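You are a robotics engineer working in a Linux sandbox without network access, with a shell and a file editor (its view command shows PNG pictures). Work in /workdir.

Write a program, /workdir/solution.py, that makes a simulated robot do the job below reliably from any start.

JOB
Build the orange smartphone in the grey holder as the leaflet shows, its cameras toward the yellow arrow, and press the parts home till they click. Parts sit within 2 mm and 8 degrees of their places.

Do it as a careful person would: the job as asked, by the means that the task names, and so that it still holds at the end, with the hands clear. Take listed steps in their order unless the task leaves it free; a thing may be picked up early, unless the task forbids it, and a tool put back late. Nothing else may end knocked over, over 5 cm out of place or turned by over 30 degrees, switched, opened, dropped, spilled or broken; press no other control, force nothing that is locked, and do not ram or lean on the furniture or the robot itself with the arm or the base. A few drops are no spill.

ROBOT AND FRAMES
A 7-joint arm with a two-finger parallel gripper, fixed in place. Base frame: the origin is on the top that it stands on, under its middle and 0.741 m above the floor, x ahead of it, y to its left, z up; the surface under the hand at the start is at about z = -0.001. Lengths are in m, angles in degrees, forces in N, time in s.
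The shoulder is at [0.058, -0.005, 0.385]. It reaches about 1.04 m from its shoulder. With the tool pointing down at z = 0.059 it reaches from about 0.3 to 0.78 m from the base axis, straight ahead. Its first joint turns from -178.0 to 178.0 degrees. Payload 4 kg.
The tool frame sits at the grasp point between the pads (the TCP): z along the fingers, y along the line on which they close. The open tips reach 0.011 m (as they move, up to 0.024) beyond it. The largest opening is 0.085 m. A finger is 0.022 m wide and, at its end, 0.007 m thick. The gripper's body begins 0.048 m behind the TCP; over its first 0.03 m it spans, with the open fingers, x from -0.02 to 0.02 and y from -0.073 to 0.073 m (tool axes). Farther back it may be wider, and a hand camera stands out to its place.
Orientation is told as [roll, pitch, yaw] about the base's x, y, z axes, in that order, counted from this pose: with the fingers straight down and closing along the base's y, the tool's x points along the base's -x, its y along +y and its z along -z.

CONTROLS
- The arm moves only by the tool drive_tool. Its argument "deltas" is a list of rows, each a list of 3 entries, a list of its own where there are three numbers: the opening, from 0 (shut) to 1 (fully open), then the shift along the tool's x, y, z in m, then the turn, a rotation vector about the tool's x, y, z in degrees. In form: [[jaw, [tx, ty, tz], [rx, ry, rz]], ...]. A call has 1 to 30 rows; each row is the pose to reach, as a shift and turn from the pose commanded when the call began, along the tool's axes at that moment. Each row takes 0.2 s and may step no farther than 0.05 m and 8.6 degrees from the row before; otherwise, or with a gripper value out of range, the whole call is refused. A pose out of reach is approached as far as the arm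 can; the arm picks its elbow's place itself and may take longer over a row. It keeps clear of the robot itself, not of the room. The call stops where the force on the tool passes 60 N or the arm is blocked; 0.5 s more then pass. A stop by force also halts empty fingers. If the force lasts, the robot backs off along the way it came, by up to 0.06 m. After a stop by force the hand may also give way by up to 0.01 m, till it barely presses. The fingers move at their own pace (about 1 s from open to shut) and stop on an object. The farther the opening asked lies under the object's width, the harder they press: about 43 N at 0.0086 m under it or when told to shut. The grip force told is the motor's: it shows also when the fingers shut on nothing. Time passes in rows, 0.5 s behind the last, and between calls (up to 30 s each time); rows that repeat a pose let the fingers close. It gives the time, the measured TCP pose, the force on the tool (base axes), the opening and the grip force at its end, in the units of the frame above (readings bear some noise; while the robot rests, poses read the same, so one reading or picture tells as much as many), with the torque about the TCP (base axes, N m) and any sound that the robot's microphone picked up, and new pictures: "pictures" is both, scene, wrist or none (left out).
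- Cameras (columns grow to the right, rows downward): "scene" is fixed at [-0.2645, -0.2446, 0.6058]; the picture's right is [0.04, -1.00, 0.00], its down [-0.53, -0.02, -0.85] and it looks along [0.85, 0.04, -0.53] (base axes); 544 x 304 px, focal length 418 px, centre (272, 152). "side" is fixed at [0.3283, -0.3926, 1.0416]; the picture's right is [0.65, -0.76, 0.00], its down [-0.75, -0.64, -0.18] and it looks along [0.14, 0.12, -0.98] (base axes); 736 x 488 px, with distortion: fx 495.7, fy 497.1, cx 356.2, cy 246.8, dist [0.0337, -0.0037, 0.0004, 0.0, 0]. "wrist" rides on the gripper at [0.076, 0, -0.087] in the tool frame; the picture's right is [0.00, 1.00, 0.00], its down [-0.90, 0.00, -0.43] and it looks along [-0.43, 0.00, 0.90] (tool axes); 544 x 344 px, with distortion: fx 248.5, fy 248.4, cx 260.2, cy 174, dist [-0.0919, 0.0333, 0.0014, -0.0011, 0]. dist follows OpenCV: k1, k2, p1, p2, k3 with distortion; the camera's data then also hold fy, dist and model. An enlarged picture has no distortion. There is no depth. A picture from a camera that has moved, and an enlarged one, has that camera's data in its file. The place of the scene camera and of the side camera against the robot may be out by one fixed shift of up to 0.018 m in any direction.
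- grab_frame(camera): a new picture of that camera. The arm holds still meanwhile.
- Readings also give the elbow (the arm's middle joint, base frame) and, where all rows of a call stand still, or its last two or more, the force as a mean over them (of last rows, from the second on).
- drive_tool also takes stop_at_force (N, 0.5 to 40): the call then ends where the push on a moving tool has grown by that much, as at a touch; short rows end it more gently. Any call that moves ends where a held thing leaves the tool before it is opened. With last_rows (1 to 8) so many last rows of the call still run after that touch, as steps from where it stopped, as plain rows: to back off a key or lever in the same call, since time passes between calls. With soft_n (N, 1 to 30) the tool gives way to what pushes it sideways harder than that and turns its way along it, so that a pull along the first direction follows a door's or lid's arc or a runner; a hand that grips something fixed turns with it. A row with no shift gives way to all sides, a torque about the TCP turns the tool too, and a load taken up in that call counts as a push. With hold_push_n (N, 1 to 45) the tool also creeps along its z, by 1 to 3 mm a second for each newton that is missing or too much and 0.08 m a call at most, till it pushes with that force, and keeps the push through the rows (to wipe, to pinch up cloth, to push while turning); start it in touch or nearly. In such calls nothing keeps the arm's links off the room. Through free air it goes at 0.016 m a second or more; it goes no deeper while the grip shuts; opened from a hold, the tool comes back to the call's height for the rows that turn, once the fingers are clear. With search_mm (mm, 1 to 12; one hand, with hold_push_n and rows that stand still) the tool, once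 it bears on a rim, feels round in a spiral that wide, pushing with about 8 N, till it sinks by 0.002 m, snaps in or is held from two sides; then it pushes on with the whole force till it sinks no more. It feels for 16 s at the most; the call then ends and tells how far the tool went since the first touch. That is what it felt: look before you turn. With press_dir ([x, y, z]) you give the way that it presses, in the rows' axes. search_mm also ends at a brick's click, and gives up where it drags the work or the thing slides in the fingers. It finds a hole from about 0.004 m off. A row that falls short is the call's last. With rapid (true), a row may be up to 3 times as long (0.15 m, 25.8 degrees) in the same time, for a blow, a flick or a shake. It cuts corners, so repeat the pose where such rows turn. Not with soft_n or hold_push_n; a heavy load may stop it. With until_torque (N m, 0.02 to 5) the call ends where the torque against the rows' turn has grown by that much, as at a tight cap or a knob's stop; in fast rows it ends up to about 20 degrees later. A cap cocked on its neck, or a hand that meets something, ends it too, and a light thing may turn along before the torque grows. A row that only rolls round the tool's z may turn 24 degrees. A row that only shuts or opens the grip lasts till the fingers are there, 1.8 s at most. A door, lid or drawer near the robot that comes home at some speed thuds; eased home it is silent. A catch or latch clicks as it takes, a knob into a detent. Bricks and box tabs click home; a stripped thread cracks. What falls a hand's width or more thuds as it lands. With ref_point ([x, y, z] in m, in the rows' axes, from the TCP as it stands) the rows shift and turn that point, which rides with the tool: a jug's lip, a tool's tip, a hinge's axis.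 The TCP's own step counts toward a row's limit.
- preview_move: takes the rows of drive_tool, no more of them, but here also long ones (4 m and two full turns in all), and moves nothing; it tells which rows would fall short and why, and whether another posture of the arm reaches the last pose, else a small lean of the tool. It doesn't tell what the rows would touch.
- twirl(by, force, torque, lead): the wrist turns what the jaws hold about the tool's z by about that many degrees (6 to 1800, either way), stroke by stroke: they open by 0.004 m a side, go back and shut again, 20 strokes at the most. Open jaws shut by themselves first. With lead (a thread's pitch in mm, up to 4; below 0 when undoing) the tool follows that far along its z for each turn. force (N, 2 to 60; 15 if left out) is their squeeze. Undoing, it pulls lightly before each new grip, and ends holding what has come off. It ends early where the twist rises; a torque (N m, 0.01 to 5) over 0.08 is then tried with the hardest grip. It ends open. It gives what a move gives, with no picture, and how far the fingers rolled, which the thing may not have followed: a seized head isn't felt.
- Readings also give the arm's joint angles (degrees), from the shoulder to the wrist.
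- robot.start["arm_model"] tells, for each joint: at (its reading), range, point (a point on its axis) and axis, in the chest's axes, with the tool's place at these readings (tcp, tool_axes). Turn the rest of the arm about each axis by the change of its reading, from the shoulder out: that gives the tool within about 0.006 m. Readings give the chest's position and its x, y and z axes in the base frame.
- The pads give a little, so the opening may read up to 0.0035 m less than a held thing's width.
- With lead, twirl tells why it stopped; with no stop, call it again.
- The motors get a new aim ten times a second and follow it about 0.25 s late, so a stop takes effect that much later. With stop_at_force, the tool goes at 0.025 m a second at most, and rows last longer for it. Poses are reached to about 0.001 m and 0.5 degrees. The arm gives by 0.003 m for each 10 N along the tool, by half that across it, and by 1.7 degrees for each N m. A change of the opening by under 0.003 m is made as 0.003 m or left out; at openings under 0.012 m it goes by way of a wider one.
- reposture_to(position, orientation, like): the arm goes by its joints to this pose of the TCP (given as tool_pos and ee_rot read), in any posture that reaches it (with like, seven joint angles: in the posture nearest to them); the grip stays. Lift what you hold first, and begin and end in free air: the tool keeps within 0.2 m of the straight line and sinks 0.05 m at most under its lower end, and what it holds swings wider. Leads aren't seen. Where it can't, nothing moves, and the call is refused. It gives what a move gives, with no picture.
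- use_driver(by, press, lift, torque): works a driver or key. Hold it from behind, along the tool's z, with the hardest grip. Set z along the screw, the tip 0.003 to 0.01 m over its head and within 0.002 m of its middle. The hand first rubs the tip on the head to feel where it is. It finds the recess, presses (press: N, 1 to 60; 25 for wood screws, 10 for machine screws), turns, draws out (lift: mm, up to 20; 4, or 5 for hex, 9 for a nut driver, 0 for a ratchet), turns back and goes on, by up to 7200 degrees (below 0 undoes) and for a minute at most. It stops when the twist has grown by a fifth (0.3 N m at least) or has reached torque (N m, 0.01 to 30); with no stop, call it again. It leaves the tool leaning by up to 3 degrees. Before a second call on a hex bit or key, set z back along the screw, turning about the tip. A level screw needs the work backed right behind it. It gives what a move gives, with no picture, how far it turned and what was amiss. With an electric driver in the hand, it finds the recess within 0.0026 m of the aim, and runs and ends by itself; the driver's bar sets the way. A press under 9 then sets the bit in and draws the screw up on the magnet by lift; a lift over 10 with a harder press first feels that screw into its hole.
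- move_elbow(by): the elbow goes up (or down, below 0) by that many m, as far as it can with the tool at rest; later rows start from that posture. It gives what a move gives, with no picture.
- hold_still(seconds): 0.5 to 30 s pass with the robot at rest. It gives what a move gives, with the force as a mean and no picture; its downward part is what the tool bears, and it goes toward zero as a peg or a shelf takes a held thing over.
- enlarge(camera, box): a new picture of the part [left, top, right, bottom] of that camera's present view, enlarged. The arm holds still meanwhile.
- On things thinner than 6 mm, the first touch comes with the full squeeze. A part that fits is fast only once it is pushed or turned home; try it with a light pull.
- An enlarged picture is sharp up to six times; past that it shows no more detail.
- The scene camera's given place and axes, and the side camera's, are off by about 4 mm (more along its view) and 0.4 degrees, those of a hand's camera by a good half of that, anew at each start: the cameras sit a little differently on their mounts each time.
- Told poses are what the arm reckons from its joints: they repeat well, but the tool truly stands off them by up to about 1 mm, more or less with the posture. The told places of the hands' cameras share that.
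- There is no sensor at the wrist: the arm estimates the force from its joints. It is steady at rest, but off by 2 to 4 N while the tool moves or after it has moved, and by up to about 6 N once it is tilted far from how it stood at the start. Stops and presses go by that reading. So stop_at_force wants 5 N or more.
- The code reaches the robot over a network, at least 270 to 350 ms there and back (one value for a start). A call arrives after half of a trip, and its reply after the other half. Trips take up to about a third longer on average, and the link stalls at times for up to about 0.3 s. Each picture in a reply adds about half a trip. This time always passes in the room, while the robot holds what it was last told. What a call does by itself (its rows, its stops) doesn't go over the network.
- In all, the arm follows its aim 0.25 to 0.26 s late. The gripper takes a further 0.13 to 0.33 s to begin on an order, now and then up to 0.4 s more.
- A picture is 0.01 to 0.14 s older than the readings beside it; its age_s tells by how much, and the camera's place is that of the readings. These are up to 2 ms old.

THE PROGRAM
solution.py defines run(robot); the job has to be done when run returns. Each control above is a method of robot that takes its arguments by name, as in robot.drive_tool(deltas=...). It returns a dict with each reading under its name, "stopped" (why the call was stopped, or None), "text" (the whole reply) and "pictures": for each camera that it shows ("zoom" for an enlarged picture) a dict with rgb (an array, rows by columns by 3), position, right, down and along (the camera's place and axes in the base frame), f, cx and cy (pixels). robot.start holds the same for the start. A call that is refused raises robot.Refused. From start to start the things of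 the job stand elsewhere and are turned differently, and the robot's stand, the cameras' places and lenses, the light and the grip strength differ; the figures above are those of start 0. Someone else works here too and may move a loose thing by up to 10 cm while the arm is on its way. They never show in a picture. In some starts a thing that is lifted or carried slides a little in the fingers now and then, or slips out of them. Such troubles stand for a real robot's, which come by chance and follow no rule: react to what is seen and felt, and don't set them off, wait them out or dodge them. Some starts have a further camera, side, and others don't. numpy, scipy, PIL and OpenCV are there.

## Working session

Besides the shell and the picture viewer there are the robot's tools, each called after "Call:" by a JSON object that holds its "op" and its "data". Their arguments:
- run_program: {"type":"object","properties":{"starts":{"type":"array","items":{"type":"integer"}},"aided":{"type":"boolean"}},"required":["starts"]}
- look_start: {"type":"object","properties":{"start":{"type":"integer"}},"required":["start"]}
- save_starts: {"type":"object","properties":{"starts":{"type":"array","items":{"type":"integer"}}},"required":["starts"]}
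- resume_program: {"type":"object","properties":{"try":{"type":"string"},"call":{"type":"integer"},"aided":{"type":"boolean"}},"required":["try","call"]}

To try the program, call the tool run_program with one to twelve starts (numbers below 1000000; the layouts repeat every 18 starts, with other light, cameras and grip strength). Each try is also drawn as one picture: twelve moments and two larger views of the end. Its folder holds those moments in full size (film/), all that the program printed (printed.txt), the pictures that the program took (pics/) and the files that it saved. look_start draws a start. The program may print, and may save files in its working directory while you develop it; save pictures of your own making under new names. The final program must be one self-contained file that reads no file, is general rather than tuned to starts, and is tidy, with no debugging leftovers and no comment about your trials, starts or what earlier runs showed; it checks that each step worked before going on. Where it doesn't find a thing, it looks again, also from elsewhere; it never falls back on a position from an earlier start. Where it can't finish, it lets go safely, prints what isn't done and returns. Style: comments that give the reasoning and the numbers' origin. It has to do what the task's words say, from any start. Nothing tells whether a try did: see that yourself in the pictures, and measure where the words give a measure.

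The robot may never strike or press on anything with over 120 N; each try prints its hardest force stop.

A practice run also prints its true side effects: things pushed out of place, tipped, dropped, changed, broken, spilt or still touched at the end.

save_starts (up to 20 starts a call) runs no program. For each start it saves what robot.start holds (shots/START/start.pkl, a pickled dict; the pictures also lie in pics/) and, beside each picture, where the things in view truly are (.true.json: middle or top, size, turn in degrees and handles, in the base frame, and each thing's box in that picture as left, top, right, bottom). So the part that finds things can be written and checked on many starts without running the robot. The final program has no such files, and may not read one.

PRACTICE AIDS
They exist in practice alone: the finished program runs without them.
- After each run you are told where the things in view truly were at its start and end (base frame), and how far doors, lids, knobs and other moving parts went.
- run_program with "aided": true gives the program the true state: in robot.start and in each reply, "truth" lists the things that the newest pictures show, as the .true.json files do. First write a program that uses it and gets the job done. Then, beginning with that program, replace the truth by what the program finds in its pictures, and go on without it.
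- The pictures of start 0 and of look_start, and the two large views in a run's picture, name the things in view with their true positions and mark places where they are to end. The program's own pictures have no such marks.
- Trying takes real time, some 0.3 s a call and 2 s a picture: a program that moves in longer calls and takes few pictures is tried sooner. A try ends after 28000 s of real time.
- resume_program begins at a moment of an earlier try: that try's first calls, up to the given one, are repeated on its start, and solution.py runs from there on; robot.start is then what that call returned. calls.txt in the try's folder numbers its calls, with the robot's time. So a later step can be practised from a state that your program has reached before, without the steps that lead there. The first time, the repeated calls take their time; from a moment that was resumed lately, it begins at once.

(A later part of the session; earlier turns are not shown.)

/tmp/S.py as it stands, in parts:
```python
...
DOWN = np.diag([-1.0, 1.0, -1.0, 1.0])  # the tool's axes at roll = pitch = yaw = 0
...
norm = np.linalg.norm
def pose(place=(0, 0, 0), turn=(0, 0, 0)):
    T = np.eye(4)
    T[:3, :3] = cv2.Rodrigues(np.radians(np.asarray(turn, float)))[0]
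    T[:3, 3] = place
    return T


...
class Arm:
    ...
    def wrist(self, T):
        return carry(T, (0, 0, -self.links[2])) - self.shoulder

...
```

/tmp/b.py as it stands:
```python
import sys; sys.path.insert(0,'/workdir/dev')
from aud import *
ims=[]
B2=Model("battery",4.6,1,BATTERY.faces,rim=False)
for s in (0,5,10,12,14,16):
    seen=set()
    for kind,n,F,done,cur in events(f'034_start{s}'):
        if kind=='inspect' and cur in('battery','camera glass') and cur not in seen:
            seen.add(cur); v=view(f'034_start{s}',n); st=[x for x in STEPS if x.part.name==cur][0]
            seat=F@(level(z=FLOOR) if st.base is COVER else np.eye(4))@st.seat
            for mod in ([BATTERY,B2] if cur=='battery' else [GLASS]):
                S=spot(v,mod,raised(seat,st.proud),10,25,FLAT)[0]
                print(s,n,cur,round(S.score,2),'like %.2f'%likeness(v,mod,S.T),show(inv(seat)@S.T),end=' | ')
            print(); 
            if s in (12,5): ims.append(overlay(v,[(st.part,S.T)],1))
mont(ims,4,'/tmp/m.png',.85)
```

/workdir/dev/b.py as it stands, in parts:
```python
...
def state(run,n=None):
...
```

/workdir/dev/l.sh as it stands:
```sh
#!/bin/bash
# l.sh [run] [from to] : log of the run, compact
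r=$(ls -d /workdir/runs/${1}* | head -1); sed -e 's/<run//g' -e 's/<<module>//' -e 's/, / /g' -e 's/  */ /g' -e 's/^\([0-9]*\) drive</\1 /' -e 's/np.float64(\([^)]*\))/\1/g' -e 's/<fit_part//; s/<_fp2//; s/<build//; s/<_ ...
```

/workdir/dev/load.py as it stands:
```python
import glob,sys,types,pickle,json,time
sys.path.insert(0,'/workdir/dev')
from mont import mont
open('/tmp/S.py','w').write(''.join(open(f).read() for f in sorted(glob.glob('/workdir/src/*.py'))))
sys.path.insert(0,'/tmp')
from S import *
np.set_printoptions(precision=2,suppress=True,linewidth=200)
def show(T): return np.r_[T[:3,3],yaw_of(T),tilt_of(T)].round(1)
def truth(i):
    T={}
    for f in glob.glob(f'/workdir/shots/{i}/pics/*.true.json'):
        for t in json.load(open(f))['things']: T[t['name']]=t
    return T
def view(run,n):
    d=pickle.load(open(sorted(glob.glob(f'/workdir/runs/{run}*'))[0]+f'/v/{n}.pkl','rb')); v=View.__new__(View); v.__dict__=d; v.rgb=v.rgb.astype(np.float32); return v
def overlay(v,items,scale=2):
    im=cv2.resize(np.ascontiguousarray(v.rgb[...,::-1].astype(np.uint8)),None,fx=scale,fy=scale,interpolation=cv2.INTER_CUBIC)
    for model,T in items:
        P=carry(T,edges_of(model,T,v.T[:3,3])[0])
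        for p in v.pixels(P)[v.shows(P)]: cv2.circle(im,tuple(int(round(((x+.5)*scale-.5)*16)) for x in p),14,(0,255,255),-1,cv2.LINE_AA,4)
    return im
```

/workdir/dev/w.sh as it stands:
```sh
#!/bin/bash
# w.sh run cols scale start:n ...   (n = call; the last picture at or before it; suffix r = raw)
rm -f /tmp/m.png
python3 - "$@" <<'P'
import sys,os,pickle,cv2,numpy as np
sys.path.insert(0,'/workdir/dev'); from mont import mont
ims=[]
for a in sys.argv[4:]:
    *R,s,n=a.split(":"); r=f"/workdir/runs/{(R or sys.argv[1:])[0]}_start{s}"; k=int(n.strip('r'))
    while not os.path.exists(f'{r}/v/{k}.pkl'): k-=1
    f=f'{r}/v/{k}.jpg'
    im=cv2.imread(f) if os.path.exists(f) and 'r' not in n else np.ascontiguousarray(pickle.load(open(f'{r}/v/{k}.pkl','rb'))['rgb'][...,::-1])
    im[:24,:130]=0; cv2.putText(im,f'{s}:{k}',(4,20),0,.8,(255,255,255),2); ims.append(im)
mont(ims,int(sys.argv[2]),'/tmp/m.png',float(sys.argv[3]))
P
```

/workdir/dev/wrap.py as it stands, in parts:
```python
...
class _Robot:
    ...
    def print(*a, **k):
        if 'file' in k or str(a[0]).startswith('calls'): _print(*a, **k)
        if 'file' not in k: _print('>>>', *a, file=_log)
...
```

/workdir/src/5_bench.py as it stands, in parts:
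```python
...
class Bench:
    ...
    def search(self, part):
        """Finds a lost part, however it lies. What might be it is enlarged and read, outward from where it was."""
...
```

View /workdir/runs/081_start83/film.png

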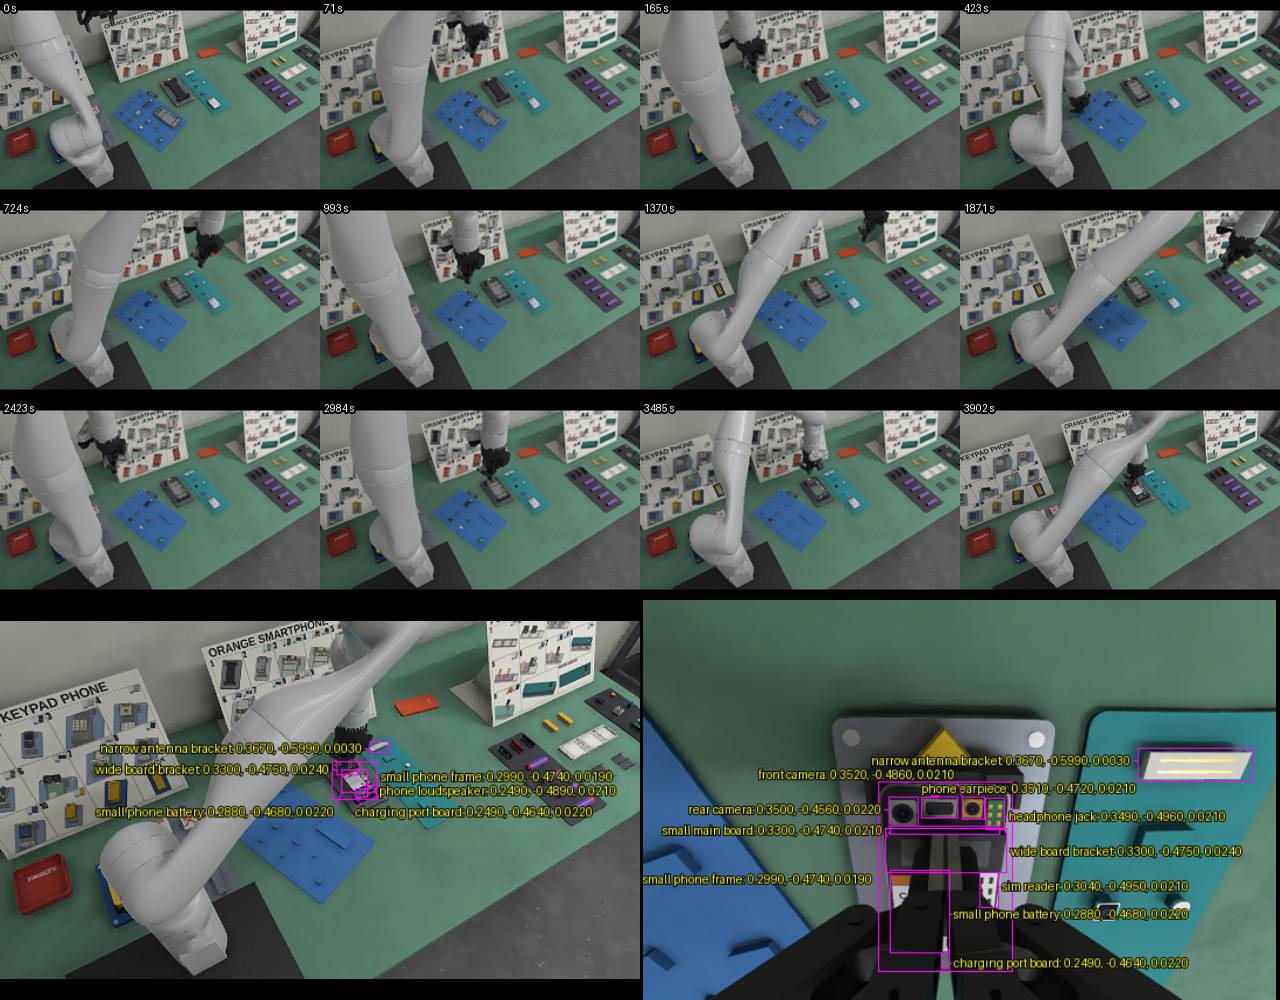

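```bash
cd /workdir; cat dev/land.py | head -30
```

```text
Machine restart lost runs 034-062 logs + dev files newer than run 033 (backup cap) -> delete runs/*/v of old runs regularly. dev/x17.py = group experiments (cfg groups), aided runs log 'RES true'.
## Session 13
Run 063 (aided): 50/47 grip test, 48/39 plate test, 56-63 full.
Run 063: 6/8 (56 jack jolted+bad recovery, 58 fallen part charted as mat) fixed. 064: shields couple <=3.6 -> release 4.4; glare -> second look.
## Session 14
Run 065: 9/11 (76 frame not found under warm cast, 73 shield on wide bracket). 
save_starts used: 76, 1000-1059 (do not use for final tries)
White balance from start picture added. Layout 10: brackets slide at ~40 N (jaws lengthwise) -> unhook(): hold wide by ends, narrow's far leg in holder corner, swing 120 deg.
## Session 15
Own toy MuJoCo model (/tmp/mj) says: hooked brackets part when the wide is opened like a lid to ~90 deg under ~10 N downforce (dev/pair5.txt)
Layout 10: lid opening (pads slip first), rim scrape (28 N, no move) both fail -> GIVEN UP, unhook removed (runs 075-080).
import sys,glob,re,collections,ast
import numpy as np
for run in sys.argv[1:]:
    D=collections.defaultdict(list)
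    for f in sorted(glob.glob(f'/workdir/runs/{run}*/log.txt')):
        part=None;arm=False
        for l in open(f):
            m=re.search(r'====== (.*) call',l)
            if m: part=m[1]
            if 'grip<let_go<place' in l: arm=True
            if arm and 'RES inspect' in l:
                v=ast.literal_eval(l[l.index('['):]); D[part].append('%.1f'%np.hypot(*v[:2])+('/%.0f'%v[3] if abs(v[3])>3 and part not in('vibration motor','fingerprint sensor') else '')); arm=False
            if arm and l.startswith('>>>'): D[part].append('X'); arm=False
    print(run)
    for k,v in D.items(): print('  %-20s'%k,' '.join(v))
```

```bash
cd /workdir; dev/l.sh 081_start81 318 345; dev/w.sh 081 3 0.6 81:321 81:323 81:343 81:441 78:425 78:519
```

```text
318 follow<move<travel<lay_aside 4 t 671.7 [414.6 198.2 36.6] [0.0 -0.3 -175.0] F [-0.1 -0.5 0.8] o 10.9 35.8 [30 51 2 114 -6 15 -19] 
319 touch<lay_aside 25 {stop_at_force: 6.0} t 675.9 [415.0 197.8 22.6] [0.0 -0.3 -175.0] F [1.3 0.1 1.9] o 10.9 35.8 row 17 
320 grip<let_go<lay_aside 1 t 677.7 [415.0 197.8 22.6] [0.0 -0.3 -175.0] F [1.2 0.2 1.5] o 14.8 0.0 
321 let_go<lay_aside 5 t 679.5 [415.0 197.6 34.9] [0.0 -0.3 -175.0] F [1.1 -0.2 -1.5] o 14.8 0.1 
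 # RES ====== memory card reader call 321 real 875
 # RES plan memory card reader 1 [402.57 196.73 -1.42 -85.04 0.22] (w 11.0 yaw -90 shift 5.5 lean 65 foot 0 turn tip-57 doubts 0)
322 follow<travel<travel<approach 19 t 684.5 [383.6 195.0 70.5] [0.0 65.1 -174.9] F [-2.3 2.0 1.7] o 41.0 0.1 [84 89 9 143 -56 -78 -54] 
323 look<examine<g<approach<pick {box: [209 231 317 299]}
 # readings 323 [(0.8 1 [401.26 197.05 -0.44 -85.19 0.35]) (0.8 1 [401.24 197.05 -0.4 -85.19 0.38])]
 # fit examine memory card reader [323] [401.73 197.09 -1.74 -85.16 0.03] d [-0. 0.02 0. ] [ 0.03 -0. 0.02] share 1.00
 # RES examine 323 1 [401.73 197.09 -1.74 -85.16 0.0]
 # RES plan memory card reader 1 [401.73 197.09 -1.74 -85.16 0.0] (w 11.0 yaw -90 shift 5.5 lean 65 foot 0 turn tip-57 doubts 0)
324 follow<pick 8 t 695.4 [382.1 195.8 30.3] [-0.1 65.1 -175.0] F [-2.5 1.2 2.2] o 16.0 0.0 {out of reach approached as far as the arm can: "row 4 (row 4: the arm would m
325 touch<pick 22 {stop_at_force: 6.0} t 698.6 [382.4 195.8 28.4] [-0.3 65.0 -175.6] F [-1.3 0.2 1.7] o 16.0 0.0 {out of reach approached as far as the arm can: "row 6 (r
 # fit pick memory card reader [323] [401.56 197.07 -1.24 -85.18 0.02] d [-0. 0. 0.] [ 0.02 -0. -0.02] share 1.00
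326 jog<settle<pick 6 t 699.6 [382.4 195.8 28.4] [-0.3 65.0 -175.6] F [-1.3 0.2 1.7] o 16.0 0.1 {out of reach approached as far as the arm can: "row 1 (row 1: the arm wou
327 jog<settle<pick 6 t 700.7 [382.5 195.8 28.4] [-0.3 65.0 -175.6] F [-1.3 0.2 1.7] o 16.0 0.1 {out of reach approached as far as the arm can: "row 1 (row 1: the arm wou
328 jog<settle<pick 6 t 701.8 [382.5 195.8 28.4] [-0.3 65.0 -175.6] F [-1.4 0.2 1.7] o 16.0 0.1 {out of reach approached as far as the arm can: "row 1 (row 1: the arm wou
329 jog<settle<pick 6 t 702.8 [382.4 195.8 28.4] [-0.3 65.0 -175.6] F [-1.3 0.3 1.7] o 16.0 0.1 {out of reach approached as far as the arm can: "row 1 (row 1: the arm wou
330 jog<settle<pick 6 t 703.9 [382.4 195.7 28.4] [-0.3 65.0 -175.6] F [-1.3 0.3 1.7] o 16.0 0.0 {out of reach approached as far as the arm can: "row 1 (row 1: the arm wou
331 jog<settle<pick 6 t 704.9 [382.5 195.8 28.4] [-0.3 65.0 -175.6] F [-1.3 0.2 1.7] o 16.0 0.0 {out of reach approached as far as the arm can: "row 1 (row 1: the arm wou
332 jog<settle<pick 6 t 706.0 [382.5 195.8 28.4] [-0.3 65.0 -175.6] F [-1.3 0.2 1.7] o 16.0 0.0 {out of reach approached as far as the arm can: "row 1 (row 1: the arm wou
333 jog<settle<pick 6 t 707.0 [382.4 195.8 28.4] [-0.3 65.0 -175.6] F [-1.3 0.3 1.7] o 16.0 0.0 {out of reach approached as far as the arm can: "row 1 (row 1: the arm wou
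334 jog<settle<pick 6 t 708.1 [382.4 195.8 28.4] [-0.3 65.0 -175.6] F [-1.3 0.3 1.7] o 16.0 0.1 {out of reach approached as far as the arm can: "row 1 (row 1: the arm wou
335 jog<settle<pick 6 t 709.2 [382.5 195.8 28.4] [-0.3 65.0 -175.6] F [-1.3 0.2 1.7] o 16.0 0.1 {out of reach approached as far as the arm can: "row 1 (row 1: the arm wou
336 jog<settle<pick 6 t 710.2 [382.5 195.8 28.4] [-0.3 65.0 -175.6] F [-1.4 0.2 1.7] o 16.0 0.1 {out of reach approached as far as the arm can: "row 1 (row 1: the arm wou
337 jog<settle<pick 6 t 711.3 [382.5 195.8 28.4] [-0.3 65.0 -175.6] F [-1.3 0.2 1.7] o 16.0 0.1 {out of reach approached as far as the arm can: "row 1 (row 1: the arm wou
338 grip<pick 1 t 712.8 [382.5 195.7 28.4] [-0.3 65.0 -175.6] F [-1.3 0.2 1.7] o 12.9 0.1 
339 grip<pick 1 t 714.1 [382.4 195.8 28.4] [-0.3 65.0 -175.6] F [-1.3 0.2 1.7] o 2.0 0.0 
>>> the fingers missed the memory card reader
340 grip<recover<attempt 1 t 715.5 [382.4 195.7 28.3] [-0.3 65.0 -175.6] F [-1.3 0.1 1.7] o 16.0 0.1 
341 follow<move<recover<attempt 5 t 717.4 [381.8 195.2 71.1] [-0.3 65.0 -175.6] F [-1.4 1.0 -0.4] o 16.0 0.1 
 # RES ====== memory card reader call 341 real 929
 # RES plan memory card reader 1 [401.56 197.07 -1.24 -85.18 0.0] (w 11.0 yaw -90 shift 5.5 lean 65 foot 0 turn tip-57 doubts 0)
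342 follow<travel<travel<approach 6 t 720.4 [383.0 196.0 71.1] [-0.3 65.0 -175.6] F [-2.1 0.5 -0.1] o 41.0 0.0 [104 93 26 144 -48 -56 -71] 
343 look<examine<g<approach<pick {box: [210 231 318 300]}
 # readings 343 [(0.8 1 [401.25 197.47 -0.43 -85.17 0.52]) (0.8 1 [401.23 197.47 -0.38 -85.17 0.56])]
 # fit examine memory card reader [343] [401.73 197.48 -1.74 -85.21 0.02] d [0.02 0.02 0. ] [ 0.02 -0. -0.04] share 1.00
 # RES examine 343 1 [401.73 197.48 -1.74 -85.21 0.0]
 # RES plan memory card reader 1 [401.73 197.48 -1.74 -85.21 0.0] (w 11.0 yaw -90 shift 5.5 lean 65 foot 0 turn tip-57 doubts 0)
344 follow<pick 8 t 731.3 [382.2 195.7 28.4] [-0.3 65.0 -175.0] F [-2.4 0.4 2.7] o 16.0 0.1 {out of reach approached as far as the arm can: "row 4 (row 4: the arm would m
345 touch<pick 22 {stop_at_force: 6.0} t 732.9 [382.2 195.8 28.5] [-0.3 65.0 -175.1] F [-2.4 0.3 2.7] o 16.0 0.1 {out of reach approached as far as the arm can: "row 4 (r
 # fit pick memory card reader [343] [401.56 197.47 -1.24 -85.2 0.01] d [-0. -0. 0.] [0.01 0. 0.01] share 1.00
```

View /tmp/m.png

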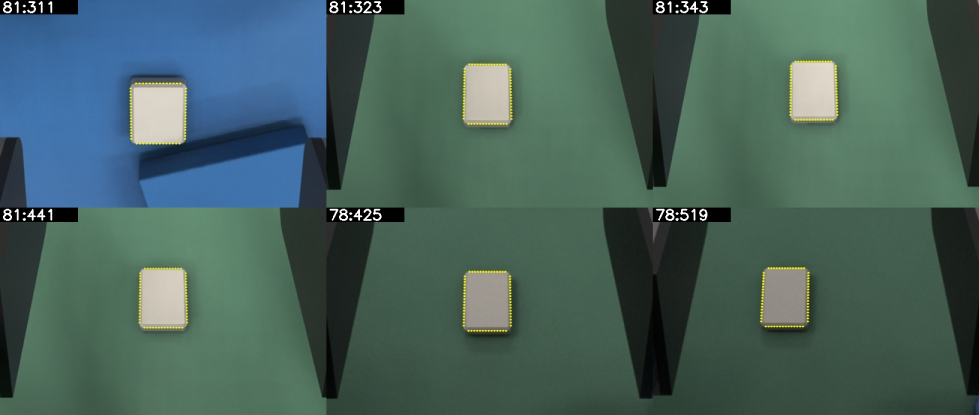

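```bash
cd /workdir; grep -h "out of reach" runs/0[678]*/log.txt | sed 's/.*out of reach/out of reach/' | sed 's/row [0-9]*/row N/g; s/[0-9.]\+ m/X m/g; s/[0-9.]\+ deg/X deg/g' | cut -c1-260 | sort | uniq -c | sort -rn | head -20; echo; grep -h "would m" runs/0[678]*/log.txt | awk '{$1="";print}' | sed 's/.* t [0-9.]* //; s/ F .*//' | sed 's/\.[0-9]//g' | sort | uniq -c | sort -rn | head -40
```

```text
    201 out of reach, approached as far as the arm can': "row N (row N: the arm would meet the robot's body; short by X m and X degrees)"}
     99 out of reach, approached as far as the arm can': 'row N (row N: joint 4 at its end (1 is at the shoulder); short by X m and X degrees)'}
     12 out of reach, approached as far as the arm can': "row N (row N: the arm would meet the robot's body; short by X m and X degrees)", 'stops so far': '1, the hardest at 70 N'}
      8 out of reach, approached as far as the arm can': 'row N (row N: joint 4, 6 at its end (1 is at the shoulder); short by X m and X degrees)'}
      3 out of reach, approached as far as the arm can': 'row N (row N: joint 1 at its end (1 is at the shoulder); short by X m and X degrees)'}
      1 out of reach, approached as far as the arm can': 'row N (row N: joint 2, 4, 6 at its end (1 is at the shoulder); short by X m and X degrees)'}
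      1 out of reach, approached as far as the arm can': 'row N (row N: joint 2, 4, 6 at its end (1 is at the shoulder); short by X m and X degrees)', 'stops so far': '1, the hardest at 70 N'}

     27 [382, 195, 28] [-0, 65, -175]
     20 [365, 200, 32] [0, 65, -175]
     14 [374, 198, 30] [0, 65, -175]
     13 [384, 236, 26] [0, 65, -169]
     13 [384, 236, 25] [0, 64, -170]
     13 [383, 195, 28] [-0, 65, -175]
     13 [375, 198, 32] [-0, 65, -176]
     13 [365, 201, 33] [-0, 65, -175]
     10 [374, 198, 30] [0, 64, -174]
      6 [365, 200, 32] [0, 65, -174]
      4 [374, 199, 30] [0, 64, -174]
      1 [99, -114, 308] [0, 0, 11]
      1 [98, -114, 324] [-0, 0, 11]
      1 [97, -114, 309] [-0, 0, 10]
      1 [92, -116, 312] [-0, 0, 21]
      1 [92, -116, 311] [-0, 0, 21]
      1 [90, -117, 310] [-0, 0, 21]
      1 [88, 102, 308] [0, 0, -135]
      1 [86, -116, 309] [-0, 0, 1]
      1 [84, 143, 309] [-0, 0, 98]
      1 [73, 142, 309] [-0, 0, 93]
      1 [73, -122, 311] [-0, 0, -0]
      1 [72, 143, 310] [-0, 0, 92]
      1 [72, 143, 310] [-0, -0, 92]
      1 [72, 143, 309] [0, 0, 93]
      1 [64, 109, 309] [0, 0, -95]
      1 [55, 102, 310] [0, 0, -100]
      1 [384, 236, 27] [-0, 65, -170]
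      1 [383, 195, 31] [0, 64, -175]
      1 [382, 195, 30] [-0, 65, -175]
      1 [375, 199, 32] [0, 65, -175]
      1 [37, -102, 310] [0, 0, 29]
      1 [37, -102, 309] [-0, -0, 29]
      1 [366, 201, 33] [-0, 65, -175]
      1 [365, 201, 34] [-0, 65, -175]
      1 [365, 201, 33] [0, 65, -174]
      1 [36, -101, 310] [-0, 0, 29]
      1 [35, -102, 310] [-0, -0, 28]
      1 [30, 94, 310] [-0, -0, -113]
      1 [267, 164, 51] [0, -43, -19]
```

```bash
cd /workdir/dev; python3 - <<'E'
from b import *
import ast
s=state('081_start81'); a=s.arm; print(a.links,a.shoulder,a.spans)
rows=[]
for f in glob.glob('/workdir/runs/0[678]*/log.txt'):
    for l in open(f):
        m=re.search(r' t [\d.]+ (\[.*?\]) (\[.*?\]) F',l)
        if not m: continue
        p,r=ast.literal_eval(m[1]),ast.literal_eval(m[2])
        T=pose(p); T[:3,:3]=Rotation.from_euler('xyz',r,degrees=True).as_matrix()@DOWN[:3,:3]
        w=a.wrist(T); k='body' if 'would meet' in l else 'j4' if 'joint 4' in l else 'oth' if 'out of reach' in l else 'ok'
        rows.append((round(norm(w[:2])/5)*5, round((w[2]+a.shoulder[2])/20)*20, round(norm(w)),k))
import collections
C=collections.Counter(rows)
for k in sorted(C):
    if k[0]<260 and k[1]<300 or k[3]!='ok' and k[1]<500: print(k,C[k])
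E
```

```text
[420.77 314.49 309.6 ] [ 60.    -0.08 384.9 ] [248.68 728.25]
(170, 200, 249, 'oth') 2
(175, 160, 285, 'body') 1
(175, 160, 286, 'body') 27
(175, 160, 286, 'ok') 6
(175, 200, 254, 'ok') 4
(175, 200, 255, 'ok') 1
(180, 160, 284, 'body') 7
(180, 160, 284, 'ok') 3
(180, 160, 285, 'body') 37
(180, 160, 285, 'ok') 6
(180, 160, 286, 'body') 14
(180, 160, 286, 'ok') 3
(180, 160, 287, 'body') 40
(180, 160, 287, 'ok') 9
(180, 200, 254, 'ok') 1
(180, 200, 255, 'ok') 4
(180, 200, 256, 'ok') 2
(180, 200, 257, 'ok') 4
(180, 200, 258, 'ok') 5
(190, 240, 237, 'j4') 1
(190, 240, 239, 'j4') 1
(190, 240, 240, 'j4') 1
(195, 160, 299, 'body') 13
(195, 160, 299, 'ok') 3
(195, 160, 300, 'body') 1
(195, 160, 301, 'body') 13
(195, 160, 301, 'ok') 4
(195, 200, 266, 'ok') 1
(195, 200, 268, 'ok') 3
(195, 240, 239, 'j4') 2
(200, 260, 240, 'j4') 1
(210, 260, 249, 'ok') 1
(210, 260, 250, 'ok') 1
(215, 280, 239, 'j4') 1
(220, 280, 238, 'j4') 1
(235, 140, 336, 'ok') 1
(235, 200, 302, 'ok') 1
(235, 280, 259, 'body') 3
(235, 380, 235, 'j4') 2
(235, 380, 236, 'j4') 3
(235, 380, 237, 'j4') 5
(235, 420, 241, 'j4') 1
(240, 140, 336, 'ok') 1
(240, 140, 337, 'ok') 4
(240, 140, 340, 'ok') 1
(240, 220, 287, 'ok') 1
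(240, 220, 288, 'ok') 1
(240, 240, 280, 'ok') 1
(240, 280, 266, 'ok') 1
(240, 360, 243, 'j4') 1
(240, 380, 238, 'j4') 2
(240, 380, 240, 'j4') 2
(240, 380, 241, 'j4') 4
(240, 380, 242, 'j4') 12
(240, 380, 243, 'j4') 1
(240, 400, 242, 'j4') 1
(240, 420, 241, 'j4') 1
(240, 420, 242, 'j4') 2
(240, 420, 243, 'j4') 2
(245, 240, 286, 'ok') 1
(245, 260, 277, 'ok') 1
(245, 360, 244, 'j4') 2
(245, 380, 243, 'j4') 19
(245, 380, 244, 'j4') 20
(245, 380, 245, 'j4') 13
(245, 380, 246, 'j4') 4
(245, 400, 244, 'j4') 2
(250, 200, 311, 'ok') 2
(250, 220, 303, 'ok') 1
(250, 260, 283, 'ok') 1
(255, 140, 347, 'ok') 1
(255, 140, 349, 'ok') 4
(255, 140, 350, 'ok') 1
(255, 200, 315, 'ok') 1
(255, 200, 316, 'ok') 1
```

```bash
cd /workdir; cat dev/slips.py | head -20; python3 dev/slips.py 063 065 081 | cut -c1-200
```

```text
#!/usr/bin/env python3
# slips and slides in runs
import sys,glob,re
for R in sys.argv[1:]:
  for r in sorted(glob.glob(f'/workdir/runs/{R}_*')):
    part=None; ev=[]; held=None; picks=0; w=None
    for l in open(r+'/log.txt'):
        l=re.sub(r'np.float64\(([^)]*)\)',r'\1',l.strip())
        if m:=re.match(r'# RES ====== (.*) call (\d+)',l): part=m[1][:8]
        if m:=re.match(r'# RES slide (\d+) \[(.*)\]',l):
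            v=float(m[2].split()[2])
            if v>.5 and held and abs(v-held[2])>.5: held[2]=v; ev.append(f'{part}@{m[1]} slide{v}')
        if m:=re.match(r'(\d+) drive<(\S+).* t (\S+) .* o (\S+) (\S+)',l):
            n,who,t,o,f=int(m[1]),m[2],float(m[3]),float(m[4]),float(m[5])
            if who.startswith('grip<pick') and f>15 and o>4: held=[t,o,0]; picks+=1
            elif who.startswith('grip'): held=None
            elif held and (o<held[1]-2 or 'left the tool' in l):
                ev.append(f"{part}@{n} SLIP {who.split('<')[0]} +{t-held[0]:.0f}s{' told' if 'left the' in l else ''}"); held=None
    print(r.split('/')[-1],picks,'; '.join(ev))
063_start39 10 
063_start47 1 
063_start48 9 small sh@328 SLIP follow +14s told
063_start50 1 
063_start56 17 headphon@694 SLIP follow +6s told
063_start57 19 
063_start58 13 headphon@172 slide0.8; rear cam@279 slide1.4; small sh@554 SLIP follow +6s told
063_start59 20 front ca@206 slide1.0
063_start60 20 orange c@744 slide1.6; orange c@762 slide0.8; orange c@769 slide1.6; fingerpr@798 slide2.0
063_start61 21 frame@127 SLIP pick +2s told
063_start62 20 
063_start63 21 orange c@685 slide1.2; orange c@690 slide2.0; orange c@692 slide1.0; orange c@697 slide1.6; orange c@701 slide1.0
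065_start46 0 
065_start65 24 earpiece@183 slide1.6; memory c@315 slide1.0; small sh@514 SLIP follow +6s told
065_start66 21 
065_start67 19 
065_start68 21 orange c@795 slide1.2
065_start69 21 front ca@217 slide1.2; small sh@540 slide1.2; orange c@764 slide2.0; orange c@767 slide3.0; orange c@771 slide1.8; orange c@780 slide2.6
065_start70 21 headphon@168 slide0.8; large sh@525 slide3.0; small sh@558 slide1.2; battery@596 SLIP pick +3s told; fingerpr@884 slide1.0
065_start71 20 orange c@756 slide1.8
065_start72 22 earpiece@173 slide0.6; orange c@777 slide1.8; orange c@787 slide1.2; camera g@868 SLIP jog +34s told
065_start73 16 small sh@560 SLIP follow +6s told
065_start74 21 
065_start76 0 
081_start76 18 front ca@246 SLIP follow +8s; main boa@1498 SLIP follow +8s; battery@1657 SLIP follow +13s
081_start77 26 frame@103 SLIP follow +12s; headphon@287 SLIP follow +8s; rear cam@427 SLIP follow +15s; vibratio@461 SLIP follow +19s; memory c@489 SLIP follow +9s; small sh@678 SLIP follow +8s; batte
081_start78 30 front ca@269 slide1.0; memory c@350 SLIP follow +8s; memory c@403 SLIP follow +23s told; main boa@745 SLIP follow +7s; small sh@851 SLIP follow +7s
081_start79 27 rear cam@493 SLIP follow +15s; vibratio@522 SLIP follow +7s; orange c@988 slide1.2; camera g@1058 SLIP follow +5s told
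081_start80 24 rear cam@244 SLIP follow +7s; memory c@332 SLIP follow +8s; large sh@552 SLIP follow +16s; wide bra@680 SLIP follow +18s; fingerpr@852 SLIP follow +7s
081_start81 27 frame@90 SLIP follow +8s; headphon@129 SLIP follow +9s; vibratio@276 SLIP follow +17s; memory c@301 SLIP follow +7s; sim read@837 SLIP follow +16s; narrow b@1145 SLIP follow +7s; orange
081_start83 21 frame@129 SLIP follow +6s told; earpiece@249 slide1.4; vibratio@358 SLIP follow +8s; sim read@1943 SLIP follow +8s; wide bra@2219 SLIP follow +42s
081_start84 22 loudspea@459 SLIP follow +13s; battery@606 SLIP follow +18s; orange c@786 slide1.4
081_start85 22 frame@165 SLIP follow +19s; battery@782 SLIP follow +17s; narrow b@876 SLIP follow +26s; orange c@949 slide1.4
081_start86 7 frame@176 SLIP follow +13s; earpiece@407 SLIP follow +21s; rear cam@468 SLIP follow +7s
081_start87 24 frame@118 SLIP follow +8s; memory c@474 SLIP follow +8s; small sh@709 SLIP follow +14s; narrow b@840 SLIP follow +16s; camera g@985 SLIP follow +13s
081_start88 4 frame@88 SLIP follow +8s; headphon@255 SLIP follow +8s
```

```bash
cd /workdir; cat src/2_kit.py
```

```text
# ------------------------------------------------------------------- the kit
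# Sizes, patterns and colours are measured on enlarged pictures of the kit. A model's
# origin is the middle of its underside; +y is the end that goes toward the arrow.

STEEL, WHITE, BLACK, SLATE = (150, 150, 148), (185, 185, 180), (45, 45, 48), (100, 103, 112)
GOLD, COPPER, RED, ORANGE = (175, 138, 48), (170, 98, 52), (165, 45, 42), (195, 72, 42)
GREEN, BLUE, LENS, INK = (45, 108, 62), (40, 62, 120), (45, 55, 105), (15, 17, 27)
TABLE = (82, 114, 95)


@dataclass
class Face:
    """A level rounded rectangle of one colour.

    Where a wall has the colour of the face above it, the edge that shows is the wall's
    foot. `near` and `far` give that height for the sides toward and away from the camera.
    """
    colour: tuple
    w: float
    h: float
    z: float
    r: float = 0.0
    x: float = 0.0
    y: float = 0.0
    near: float = None
    far: float = None
    exact: bool = True  # whether the outline is true to the thing

    def depth(self, points):
        """How far points lie inside the outline (negative outside)."""
        d = abs(points[..., :2] - (self.x, self.y)) - (self.w / 2 - self.r, self.h / 2 - self.r)
        return self.r - norm(np.maximum(d, 0), axis=-1) - np.minimum(d.max(-1), 0)

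    def outline(self, step):
        """Rows of x, y, outward normal, near height and far height along the outline."""
        a, b, rows = self.w / 2 - self.r, self.h / 2 - self.r, []

        def spread(half):
            n = int(np.ceil(2 * half / step)) if half > 0.35 else 0
            return ((np.arange(n) + 0.5) * 2 / max(n, 1) - 1) * half

        for s in (1, -1):
            rows += [(u, s * self.h / 2, 0, s) for u in spread(a)]
            rows += [(s * self.w / 2, u, s, 0) for u in spread(b)]
        if self.r > 1.2 or not rows:
            n = 4 * int(np.ceil(2 * self.r / step))
            for t in (np.arange(n) + 0.5) * 2 * np.pi / n:
                c, s = np.cos(t), np.sin(t)
                rows.append((np.sign(c) * a + self.r * c, np.sign(s) * b + self.r * s, c, s))
        heights = [self.z if z is None else z for z in (self.near, self.far)]
        return np.array([(x + self.x, y + self.y, nx, ny, *heights) for x, y, nx, ny in rows])


def disc(colour, d, z, **more):
    return Face(colour, d, d, z, d / 2, **more)


def grid(colour, w, h, z, xs, ys, **more):
    return [Face(colour, w, h, z, x=x, y=y, **more) for x in xs for y in ys]


class Model:
    """How a thing looks from above: faces painted one over the other."""

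    def __init__(self, name, height, folds, faces, rim=True, behind=None, legs=0.0):
        self.name, self.faces, self.height, self.behind = name, faces, height, behind
        self.legs = legs  # a bracket is a thin plate on two legs of this height, at its ends along x
        self.folds = folds  # it looks the same after 1/folds of a turn; 0 if it is round
        self.size = np.array([2 * max(abs(f.x) + f.w / 2 for f in faces),
                              2 * max(abs(f.y) + f.h / 2 for f in faces)])
        self.colours = np.array([f.colour for f in faces] + [behind or BLACK], float)
        outlines = [f.outline(np.sqrt(self.size.prod()) / 40 + 0.4) for f in faces if f.exact]
        edges = np.vstack(outlines)
        inner, outer = (self.face_at(edges[:, :2] + s * edges[:, 2:4]) for s in (-0.1, 0.1))
        step = self.colours[outer] - self.colours[inner]
        keep = np.where(outer < 0, rim, step.any(1))
        # The colour step across an edge is known, except at the rim, where anything may lie behind.
        # Metal brightens and darkens with the light, so of a small step only the change of hue counts.
        step -= step.mean(1, keepdims=True) * (abs(step.mean(1, keepdims=True)) < 40)
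        known = ((outer >= 0) | bool(behind)) & (norm(step, axis=1) > 10)
        step *= (known / np.maximum(norm(step, axis=1), 1))[:, None]
        self.edges, self.steps = edges[keep], step[keep]
        self.widths = np.repeat([min(f.w, f.h) for f in faces if f.exact], [len(o) for o in outlines])[keep]
        # Points away from all edges, with the face that each lies on, for comparing colours.
        points = (np.random.default_rng(0).random((300, 2)) - 0.5) * self.size
        index, clear = self.face_at(points), np.min([abs(f.depth(points)) for f in faces], 0)
        keep = (index >= 0) & (clear > 0.2 + self.size.min() / 100)
        self.patches = np.c_[points, self.height_at(points)][keep], index[keep]

    @functools.lru_cache(maxsize=None)
    def blurred(self, blur):
        """The colours at the patches when details are smeared over `blur` mm."""
        points, own = self.patches
        index = self.face_at(points[:, None, :2] + blur * np.random.default_rng(0).normal(size=(24, 2)))
        return self.colours[np.where(index < 0, own[:, None], index)].mean(1)

    def overturned(self):
        """The plain shapes that a fallen part may show: on its back and, if it is stout, on a side."""
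        body, (w, h), t = self.faces[0], self.size, self.height
        folds = 2 if self.folds == 1 else self.folds
        back = Face(body.colour, w, h, t - self.legs - 0.3, body.r, near=body.near if t > 5 else None)
        return [Model(self.name, t, folds, [back], behind=self.behind, legs=self.legs)] + [
            Model(self.name, high, 2, [Face(body.colour, long - 0.6, t, high - 0.4)])
            for long, high in {(w, h), (h, w)} if high < 4.5 * t]

    def face_at(self, points):
        index = np.full(points.shape[:-1], -1)
        for k, face in enumerate(self.faces):
            index[face.depth(points) > 0] = k
        return index

    def height_at(self, points):
        return np.array([face.z for face in self.faces] + [-np.inf])[self.face_at(points)]

    def corners(self, margin=0.0):
        x, y = self.size / 2 + margin
        return np.array(list(itertools.product((-x, x), (-y, y), (0, self.height))))

    def box(self, T, margin=0.0):
        corners = self.corners(margin)
        return T, corners[0], corners[-1]


FLOOR, RIM = 2.4, 3.8  # heights of the frame's pocket floors and of the walls between them

JACK = Model("headphone jack", 4.2, 2, [
    Face(GREEN, 7, 14, 4.0, 0.8), *grid(GOLD, 1.5, 2.2, 4.2, (-2, 2), (-4, 0, 4))])
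EARPIECE = Model("earpiece", 3.4, 2, [Face(STEEL, 15, 9, 3.1, 0.8), Face(BLACK, 12, 6, 3.4, 1.5)])
FRONT_CAMERA = Model("front camera", 4.0, 4, [
    Face(GOLD, 9, 9, 3.7, 0.8), disc(BLACK, 6.4, 4), disc(LENS, 1.4, 4)])
REAR_CAMERA = Model("rear camera", 5.0, 4, [
    Face(STEEL, 12, 12, 4.6, 0.8), disc(BLACK, 9.4, 5), disc(LENS, 2, 5)])
MOTOR = Model("vibration motor", 3.4, 0, [disc(STEEL, 9.9, 3.1), disc(RED, 8, 3.4)])
CARD_READER = Model("memory card reader", 3.2, 2, [
    Face(STEEL, 11, 14, 2.9, 0.8), *grid(GOLD, 0.8, 8, 3.2, np.arange(-3.5, 4, 1.4), (0,))])
SIM_READER = Model("sim reader", 3.2, 2, [
    Face(STEEL, 11, 24, 2.9, 0.8), *grid(BLACK, 2, 4, 3.2, (-2.4, 2.4), (-7, 0, 7))])
SPEAKER = Model("loudspeaker", 4.2, 2, [
    Face(BLACK, 19, 15, 3.9, 1.5, near=0.5), Face(SLATE, 14, 10, 4.2, 2)])
PORT_BOARD = Model("charging port board", 4.2, 1, [
    Face(GREEN, 28, 15, 1.5, 1, near=0.8), Face(STEEL, 8.8, 7, 4.2, 0.8, 2.6, -4, exact=False),
    Face(BLACK, 8, 3.4, 2.6, 0, -8, 3.7, near=1.6),
    *[Face(STEEL, 0.8, 1.5, 1.6, x=x, y=y) for x, y in ((-2.67, 5.5), (4.9, 5.25), (-9.87, -1.15))],
    *[Face(STEEL, 1.5, 0.8, 1.6, x=x, y=y) for x, y in ((5.33, 3.52), (-9.24, 0.52), (-6.97, -5.69), (-5.67, 0))]])
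MAIN_BOARD = Model("main board", 2.6, 1, [
    Face(BLUE, 50, 22, 2.6, 1), Face(WHITE, 3.8, 13.2, 2.6, x=21.6),
    Face(GOLD, 14.55, 16.55, 1.6, 0.8, 11, near=2.6), Face(BLUE, 12.5, 14.5, 1.6, 0.5, 11),
    Face(GOLD, 24.55, 16.55, 1.6, 0.8, -10.5, near=2.6), Face(BLUE, 22.5, 14.5, 1.6, 0.5, -10.5),
    Face(BLACK, 8, 9, 1.6, x=11), Face(BLACK, 11, 11, 1.6, x=-13), Face(BLACK, 5, 7, 1.6, x=-3.5, y=2)])
SMALL_SHIELD = Model("small shield", 2.8, 2, [
    Face(COPPER, 14, 16, 2.5, 0.6), *grid(BLACK, 1, 1, 2.8, (-3.5, 3.5), (-4, 0, 4), r=0.5)])
LARGE_SHIELD = Model("large shield", 2.8, 2, [
    Face(STEEL, 24, 16, 2.5, 0.6), *grid(BLACK, 1, 1, 2.8, (-6, 6), (-4, 0, 4), r=0.5)])
BATTERY = Model("battery", 4.6, 1, [
    Face(BLACK, 40, 57, 4.2, 1.5, near=0.5), Face(WHITE, 38, 49, 4.6, 0.5, y=-3),
    Face(COPPER, 38, 5.6, 4.6, y=24.9)], rim=False)  # its black rim does not show on the frame
WIDE_BRACKET = Model("wide bracket", 4.8, 2, [
    Face(BLACK, 53.2, 21, 4.6, near=3.8), Face(SLATE, 40, 14, 4.8)], legs=3.6)
NARROW_BRACKET = Model("narrow bracket", 4.2, 2, [
    Face(STEEL, 52.6, 14, 4.2), *grid(GOLD, 40, 1.4, 4.2, (0,), (-3, 3))], legs=3.0)
COVER = Model("orange cover", 7.8, 1, [
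    Face(ORANGE, 59, 126, 7.8, 8, near=0), disc(GOLD, 8, 6.8, y=26),
    disc(BLACK, 10, 7.1, x=-18, y=51)], behind=SLATE)  # all else is less orange
COVER_PATCH = Model("patch of the cover", 7.8, 0, [disc(ORANGE, 7, 7.8)])
SENSOR = Model("fingerprint sensor", 2.8, 0, [disc(STEEL, 11.8, 2.5), disc(WHITE, 10, 2.8, exact=False)])
# In some light the sensor's steel is as bright as its white face. Only the edge between them tells its top from its back.
SENSOR_FACE = Model("sensor's face", 2.8, 0, [disc(STEEL, 11.8, 2.5), disc(WHITE, 10, 2.8)], rim=False)
GLASS = Model("camera glass", 2.8, 4, [
    Face(STEEL, 15, 15, 2.5, 1.5), Face(INK, 13, 13, 2.8, 1), disc(LENS, 7, 2.8)])

# The middles of the frame's pockets, which are 0.3 mm wider all round than their parts.
POCKETS = {JACK: (22, 50), EARPIECE: (-2, 53), FRONT_CAMERA: (12, 53), REAR_CAMERA: (-18, 51),
           MOTOR: (21, -32), CARD_READER: (21, -16), SIM_READER: (21, 6), SPEAKER: (15, -50),
           PORT_BOARD: (-10.5, -50), MAIN_BOARD: (0, 31.5), BATTERY: (-6.5, -10.5)}
FRAME = Model("frame", RIM, 1, [
    Face(STEEL, 59, 126, FLOOR, 8), Face(BLACK, 56.4, 123.4, RIM, 6.7, near=FLOOR),
    *[Face(STEEL, *(part.size + 0.6), FLOOR, 0 if part.folds else 5.3, x, y, near=RIM)
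      for part, (x, y) in POCKETS.items()]], rim=False)  # its shiny rim shows several edges

# The holder's bed carries the frame. The arrow is drawn as a disc inside its triangle.
PLATE, BED = 10.2, 24.0
SCREW_HEADS = grid(WHITE, 7.6, 7.6, PLATE + 1, (-42.5, 42.5), (-79, 79), r=3.8)
HOLDER = Model("holder", BED, 1, [
    Face(SLATE, 101, 174, PLATE, 6, near=0), Face(BLACK, 45, 134, BED, near=PLATE),
    *grid(BLACK, 67, 16, BED + 3, (0,), (-59, 59), near=PLATE), *SCREW_HEADS,
    disc(GOLD, 13, BED, y=75, exact=False)])
ARROW = Model("arrow", BED, 0, [disc(GOLD, 10, BED)])
HOLDER_BOXES = [((-50.5, -87, 0), (50.5, 87, PLATE + 1)), ((-22.5, -67, 0), (22.5, 87, BED))] + [
    ((x - 5.5, y - 8, 0), (x + 5.5, y + 8, BED + 3.9)) for x in (-28, 28) for y in (-59, 59)]

# The sides of the two shut fingers as the wrist camera sees them, with the slit between the pads.
FINGERS = Model("fingers", 0, 2, [Face(SLATE, 11.2, 33.8, 0), Face(BLACK, 1.6, 33.8, 0)])


@dataclass(eq=False)
class Step:
    """A part, what it goes onto, and its seat there."""
    part: Model
    base: Model
    seat: np.ndarray
    proud: float = 0.0  # how far a catch holds it above its seat until it is pressed; 0 if it drops in
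    walls: float = 1.6  # how high above the seat something is in its way

    @property
    def release(self):
        """A catch takes hold of its part from 3.6 mm down. Were the part still in the fingers, the frame would shake."""
        return 4.4 * bool(self.proud)

    @property
    def hover(self):
        """The height above the seat at which the part is lined up."""
        return max(self.walls + 0.35, self.release)


def pocket(part, proud=0.0, **more):
    return Step(part, FRAME, level(*POCKETS[part], FLOOR), proud, **more)


# The leaflet's steps 2 to 12, one to a line. Within a line, the order leaves room for the fingers.
STEPS = [
    Step(FRAME, HOLDER, level(z=BED), walls=6),
    pocket(JACK), pocket(EARPIECE),
    pocket(FRONT_CAMERA, 1.4), pocket(REAR_CAMERA, 1.4),
    pocket(MOTOR), pocket(CARD_READER), pocket(SIM_READER),
    pocket(PORT_BOARD, 1.4), pocket(SPEAKER),
    pocket(MAIN_BOARD, 1.4, walls=5.2),  # the fingers reach below it, and have to stay above the jack
    Step(LARGE_SHIELD, MAIN_BOARD, level(-10.5, 0, 1.8), 1.2), Step(SMALL_SHIELD, MAIN_BOARD, level(11, 0, 1.8), 1.2),
    pocket(BATTERY, 1.4, walls=4.2),
    *[Step(bracket, FRAME, level(0, y, RIM), 1.4, walls=4.6) for bracket, y in ((WIDE_BRACKET, 31.5), (NARROW_BRACKET, -50))],
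    Step(COVER, FRAME, level(z=FLOOR), 1.4, walls=7),
    Step(SENSOR, COVER, level(0, 26, 6.8), 1.2), Step(GLASS, COVER, level(-18, 51, 6.8), 1.2)]
```

```bash
cd /workdir; dev/l.sh 081_start76 276 300 | cut -c1-150; dev/w.sh 081 3 0.6 76:275 76:288 76:290 76:295 76:296 76:294
```

```text
276 follow<pick 7 t 534.5 [369.1 -330.1 21.7] [0.1 -0.1 10.7] F [0.0 -0.5 0.9] o 13.9 0.2 
277 touch<pick 22 {stop_at_force: 6.0} t 537.1 [369.2 -330.2 17.6] [0.1 0.0 10.7] F [-0.1 0.3 1.4] o 13.9 0.0 row 9y 
 # fit pick front camera [275] [368.54 -329.55 -6.48 -79.43 0.0] d [ 0.02 -0.01 0. ] [-0. -0. -0.13] share 0.00
278 jog<settle<pick 8 t 539.6 [368.8 -329.5 17.5] [0.1 -0.1 10.7] F [-0.2 0.2 0.6] o 13.9 0.0 
279 grip<pick 1 t 541.2 [368.8 -329.5 17.5] [0.1 -0.1 10.7] F [0.0 0.3 0.7] o 10.7 0.1 
280 grip<pick 1 t 542.9 [368.8 -329.4 17.5] [0.1 -0.1 10.7] F [0.0 0.3 0.7] o 8.7 41.5 
281 pick 10 t 545.8 [368.6 -329.3 65.7] [0.1 -0.1 10.7] F [0.3 0.0 0.2] o 8.7 41.3 
282 follow<travel<lay_aside 15 t 562.5 [97.9 -414.0 66.5] [-0.2 -0.1 -29.7] F [0.4 -0.3 0.7] o 8.7 42.1 [-84 47 1 113 -3 20 -122] 
283 follow<move<travel<lay_aside 4 t 564.1 [98.1 -414.5 31.6] [-0.2 -0.1 -29.7] F [0.9 -0.1 0.0] o 8.7 41.8 [-84 52 1 113 -4 15 -121] 
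284 touch<lay_aside 25 {stop_at_force: 6.0} t 568.7 [98.3 -415.3 17.4] [-0.2 -0.1 -29.7] F [0.7 0.2 0.7] o 8.7 41.5 row 18 
285 grip<let_go<lay_aside 1 t 570.4 [98.3 -415.3 17.5] [-0.2 -0.1 -30.2] F [0.4 0.1 0.8] o 12.8 0.0 
286 let_go<lay_aside 5 t 572.3 [98.3 -415.1 30.7] [-0.2 -0.1 -30.2] F [-0.6 1.3 -0.1] o 12.8 0.0 
 # RES ====== front camera call 286 real 794
 # RES plan front camera 1 [98.01 -415.28 -6.58 -119.83 0.3] (w 9.0 yaw 90 shift 0.0 lean 65 foot 0 turn tip-57 doubts 0)
287 follow<travel<travel<approach 19 t 577.4 [110.0 -421.5 65.4] [-0.3 64.9 -30.0] F [0.3 0.7 1.5] o 38.9 0.0 [-52 86 27 54 8 97 -144] 
288 look<examine<g<approach<pick {box: [211 238 308 299]}
289 follow<move<look_from_above<examine 5 t 583.5 [173.9 -400.4 65.0] [-0.3 64.9 -30.0] F [-0.2 0.8 1.4] o 38.9 0.1 
290 look<look_from_above<examine<g<approach<pick {box: [151 184 242 241]}
291 follow<move<look_from_above<examine 5 t 586.0 [109.7 -421.9 65.8] [-0.3 64.9 -30.0] F [0.5 0.1 0.3] o 38.9 0.0 
>>> the front camera is not where it was
292 follow<move<recover<attempt 4 t 590.8 [109.6 -421.6 77.7] [-0.3 64.9 -30.0] F [-0.5 0.2 0.5] o 38.9 0.1 
 # RES ====== front camera call 292 real 829
293 follow<travel<oversee<tiles 28 t 597.3 [99.3 -415.7 309.9] [0.2 -0.1 5.4] F [0.9 -0.6 0.4] o 0.0 33.6 [-74 21 15 100 -6 60 -84] 
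294 look<oversee<tiles<search {box: [0 0 544 344]}
```

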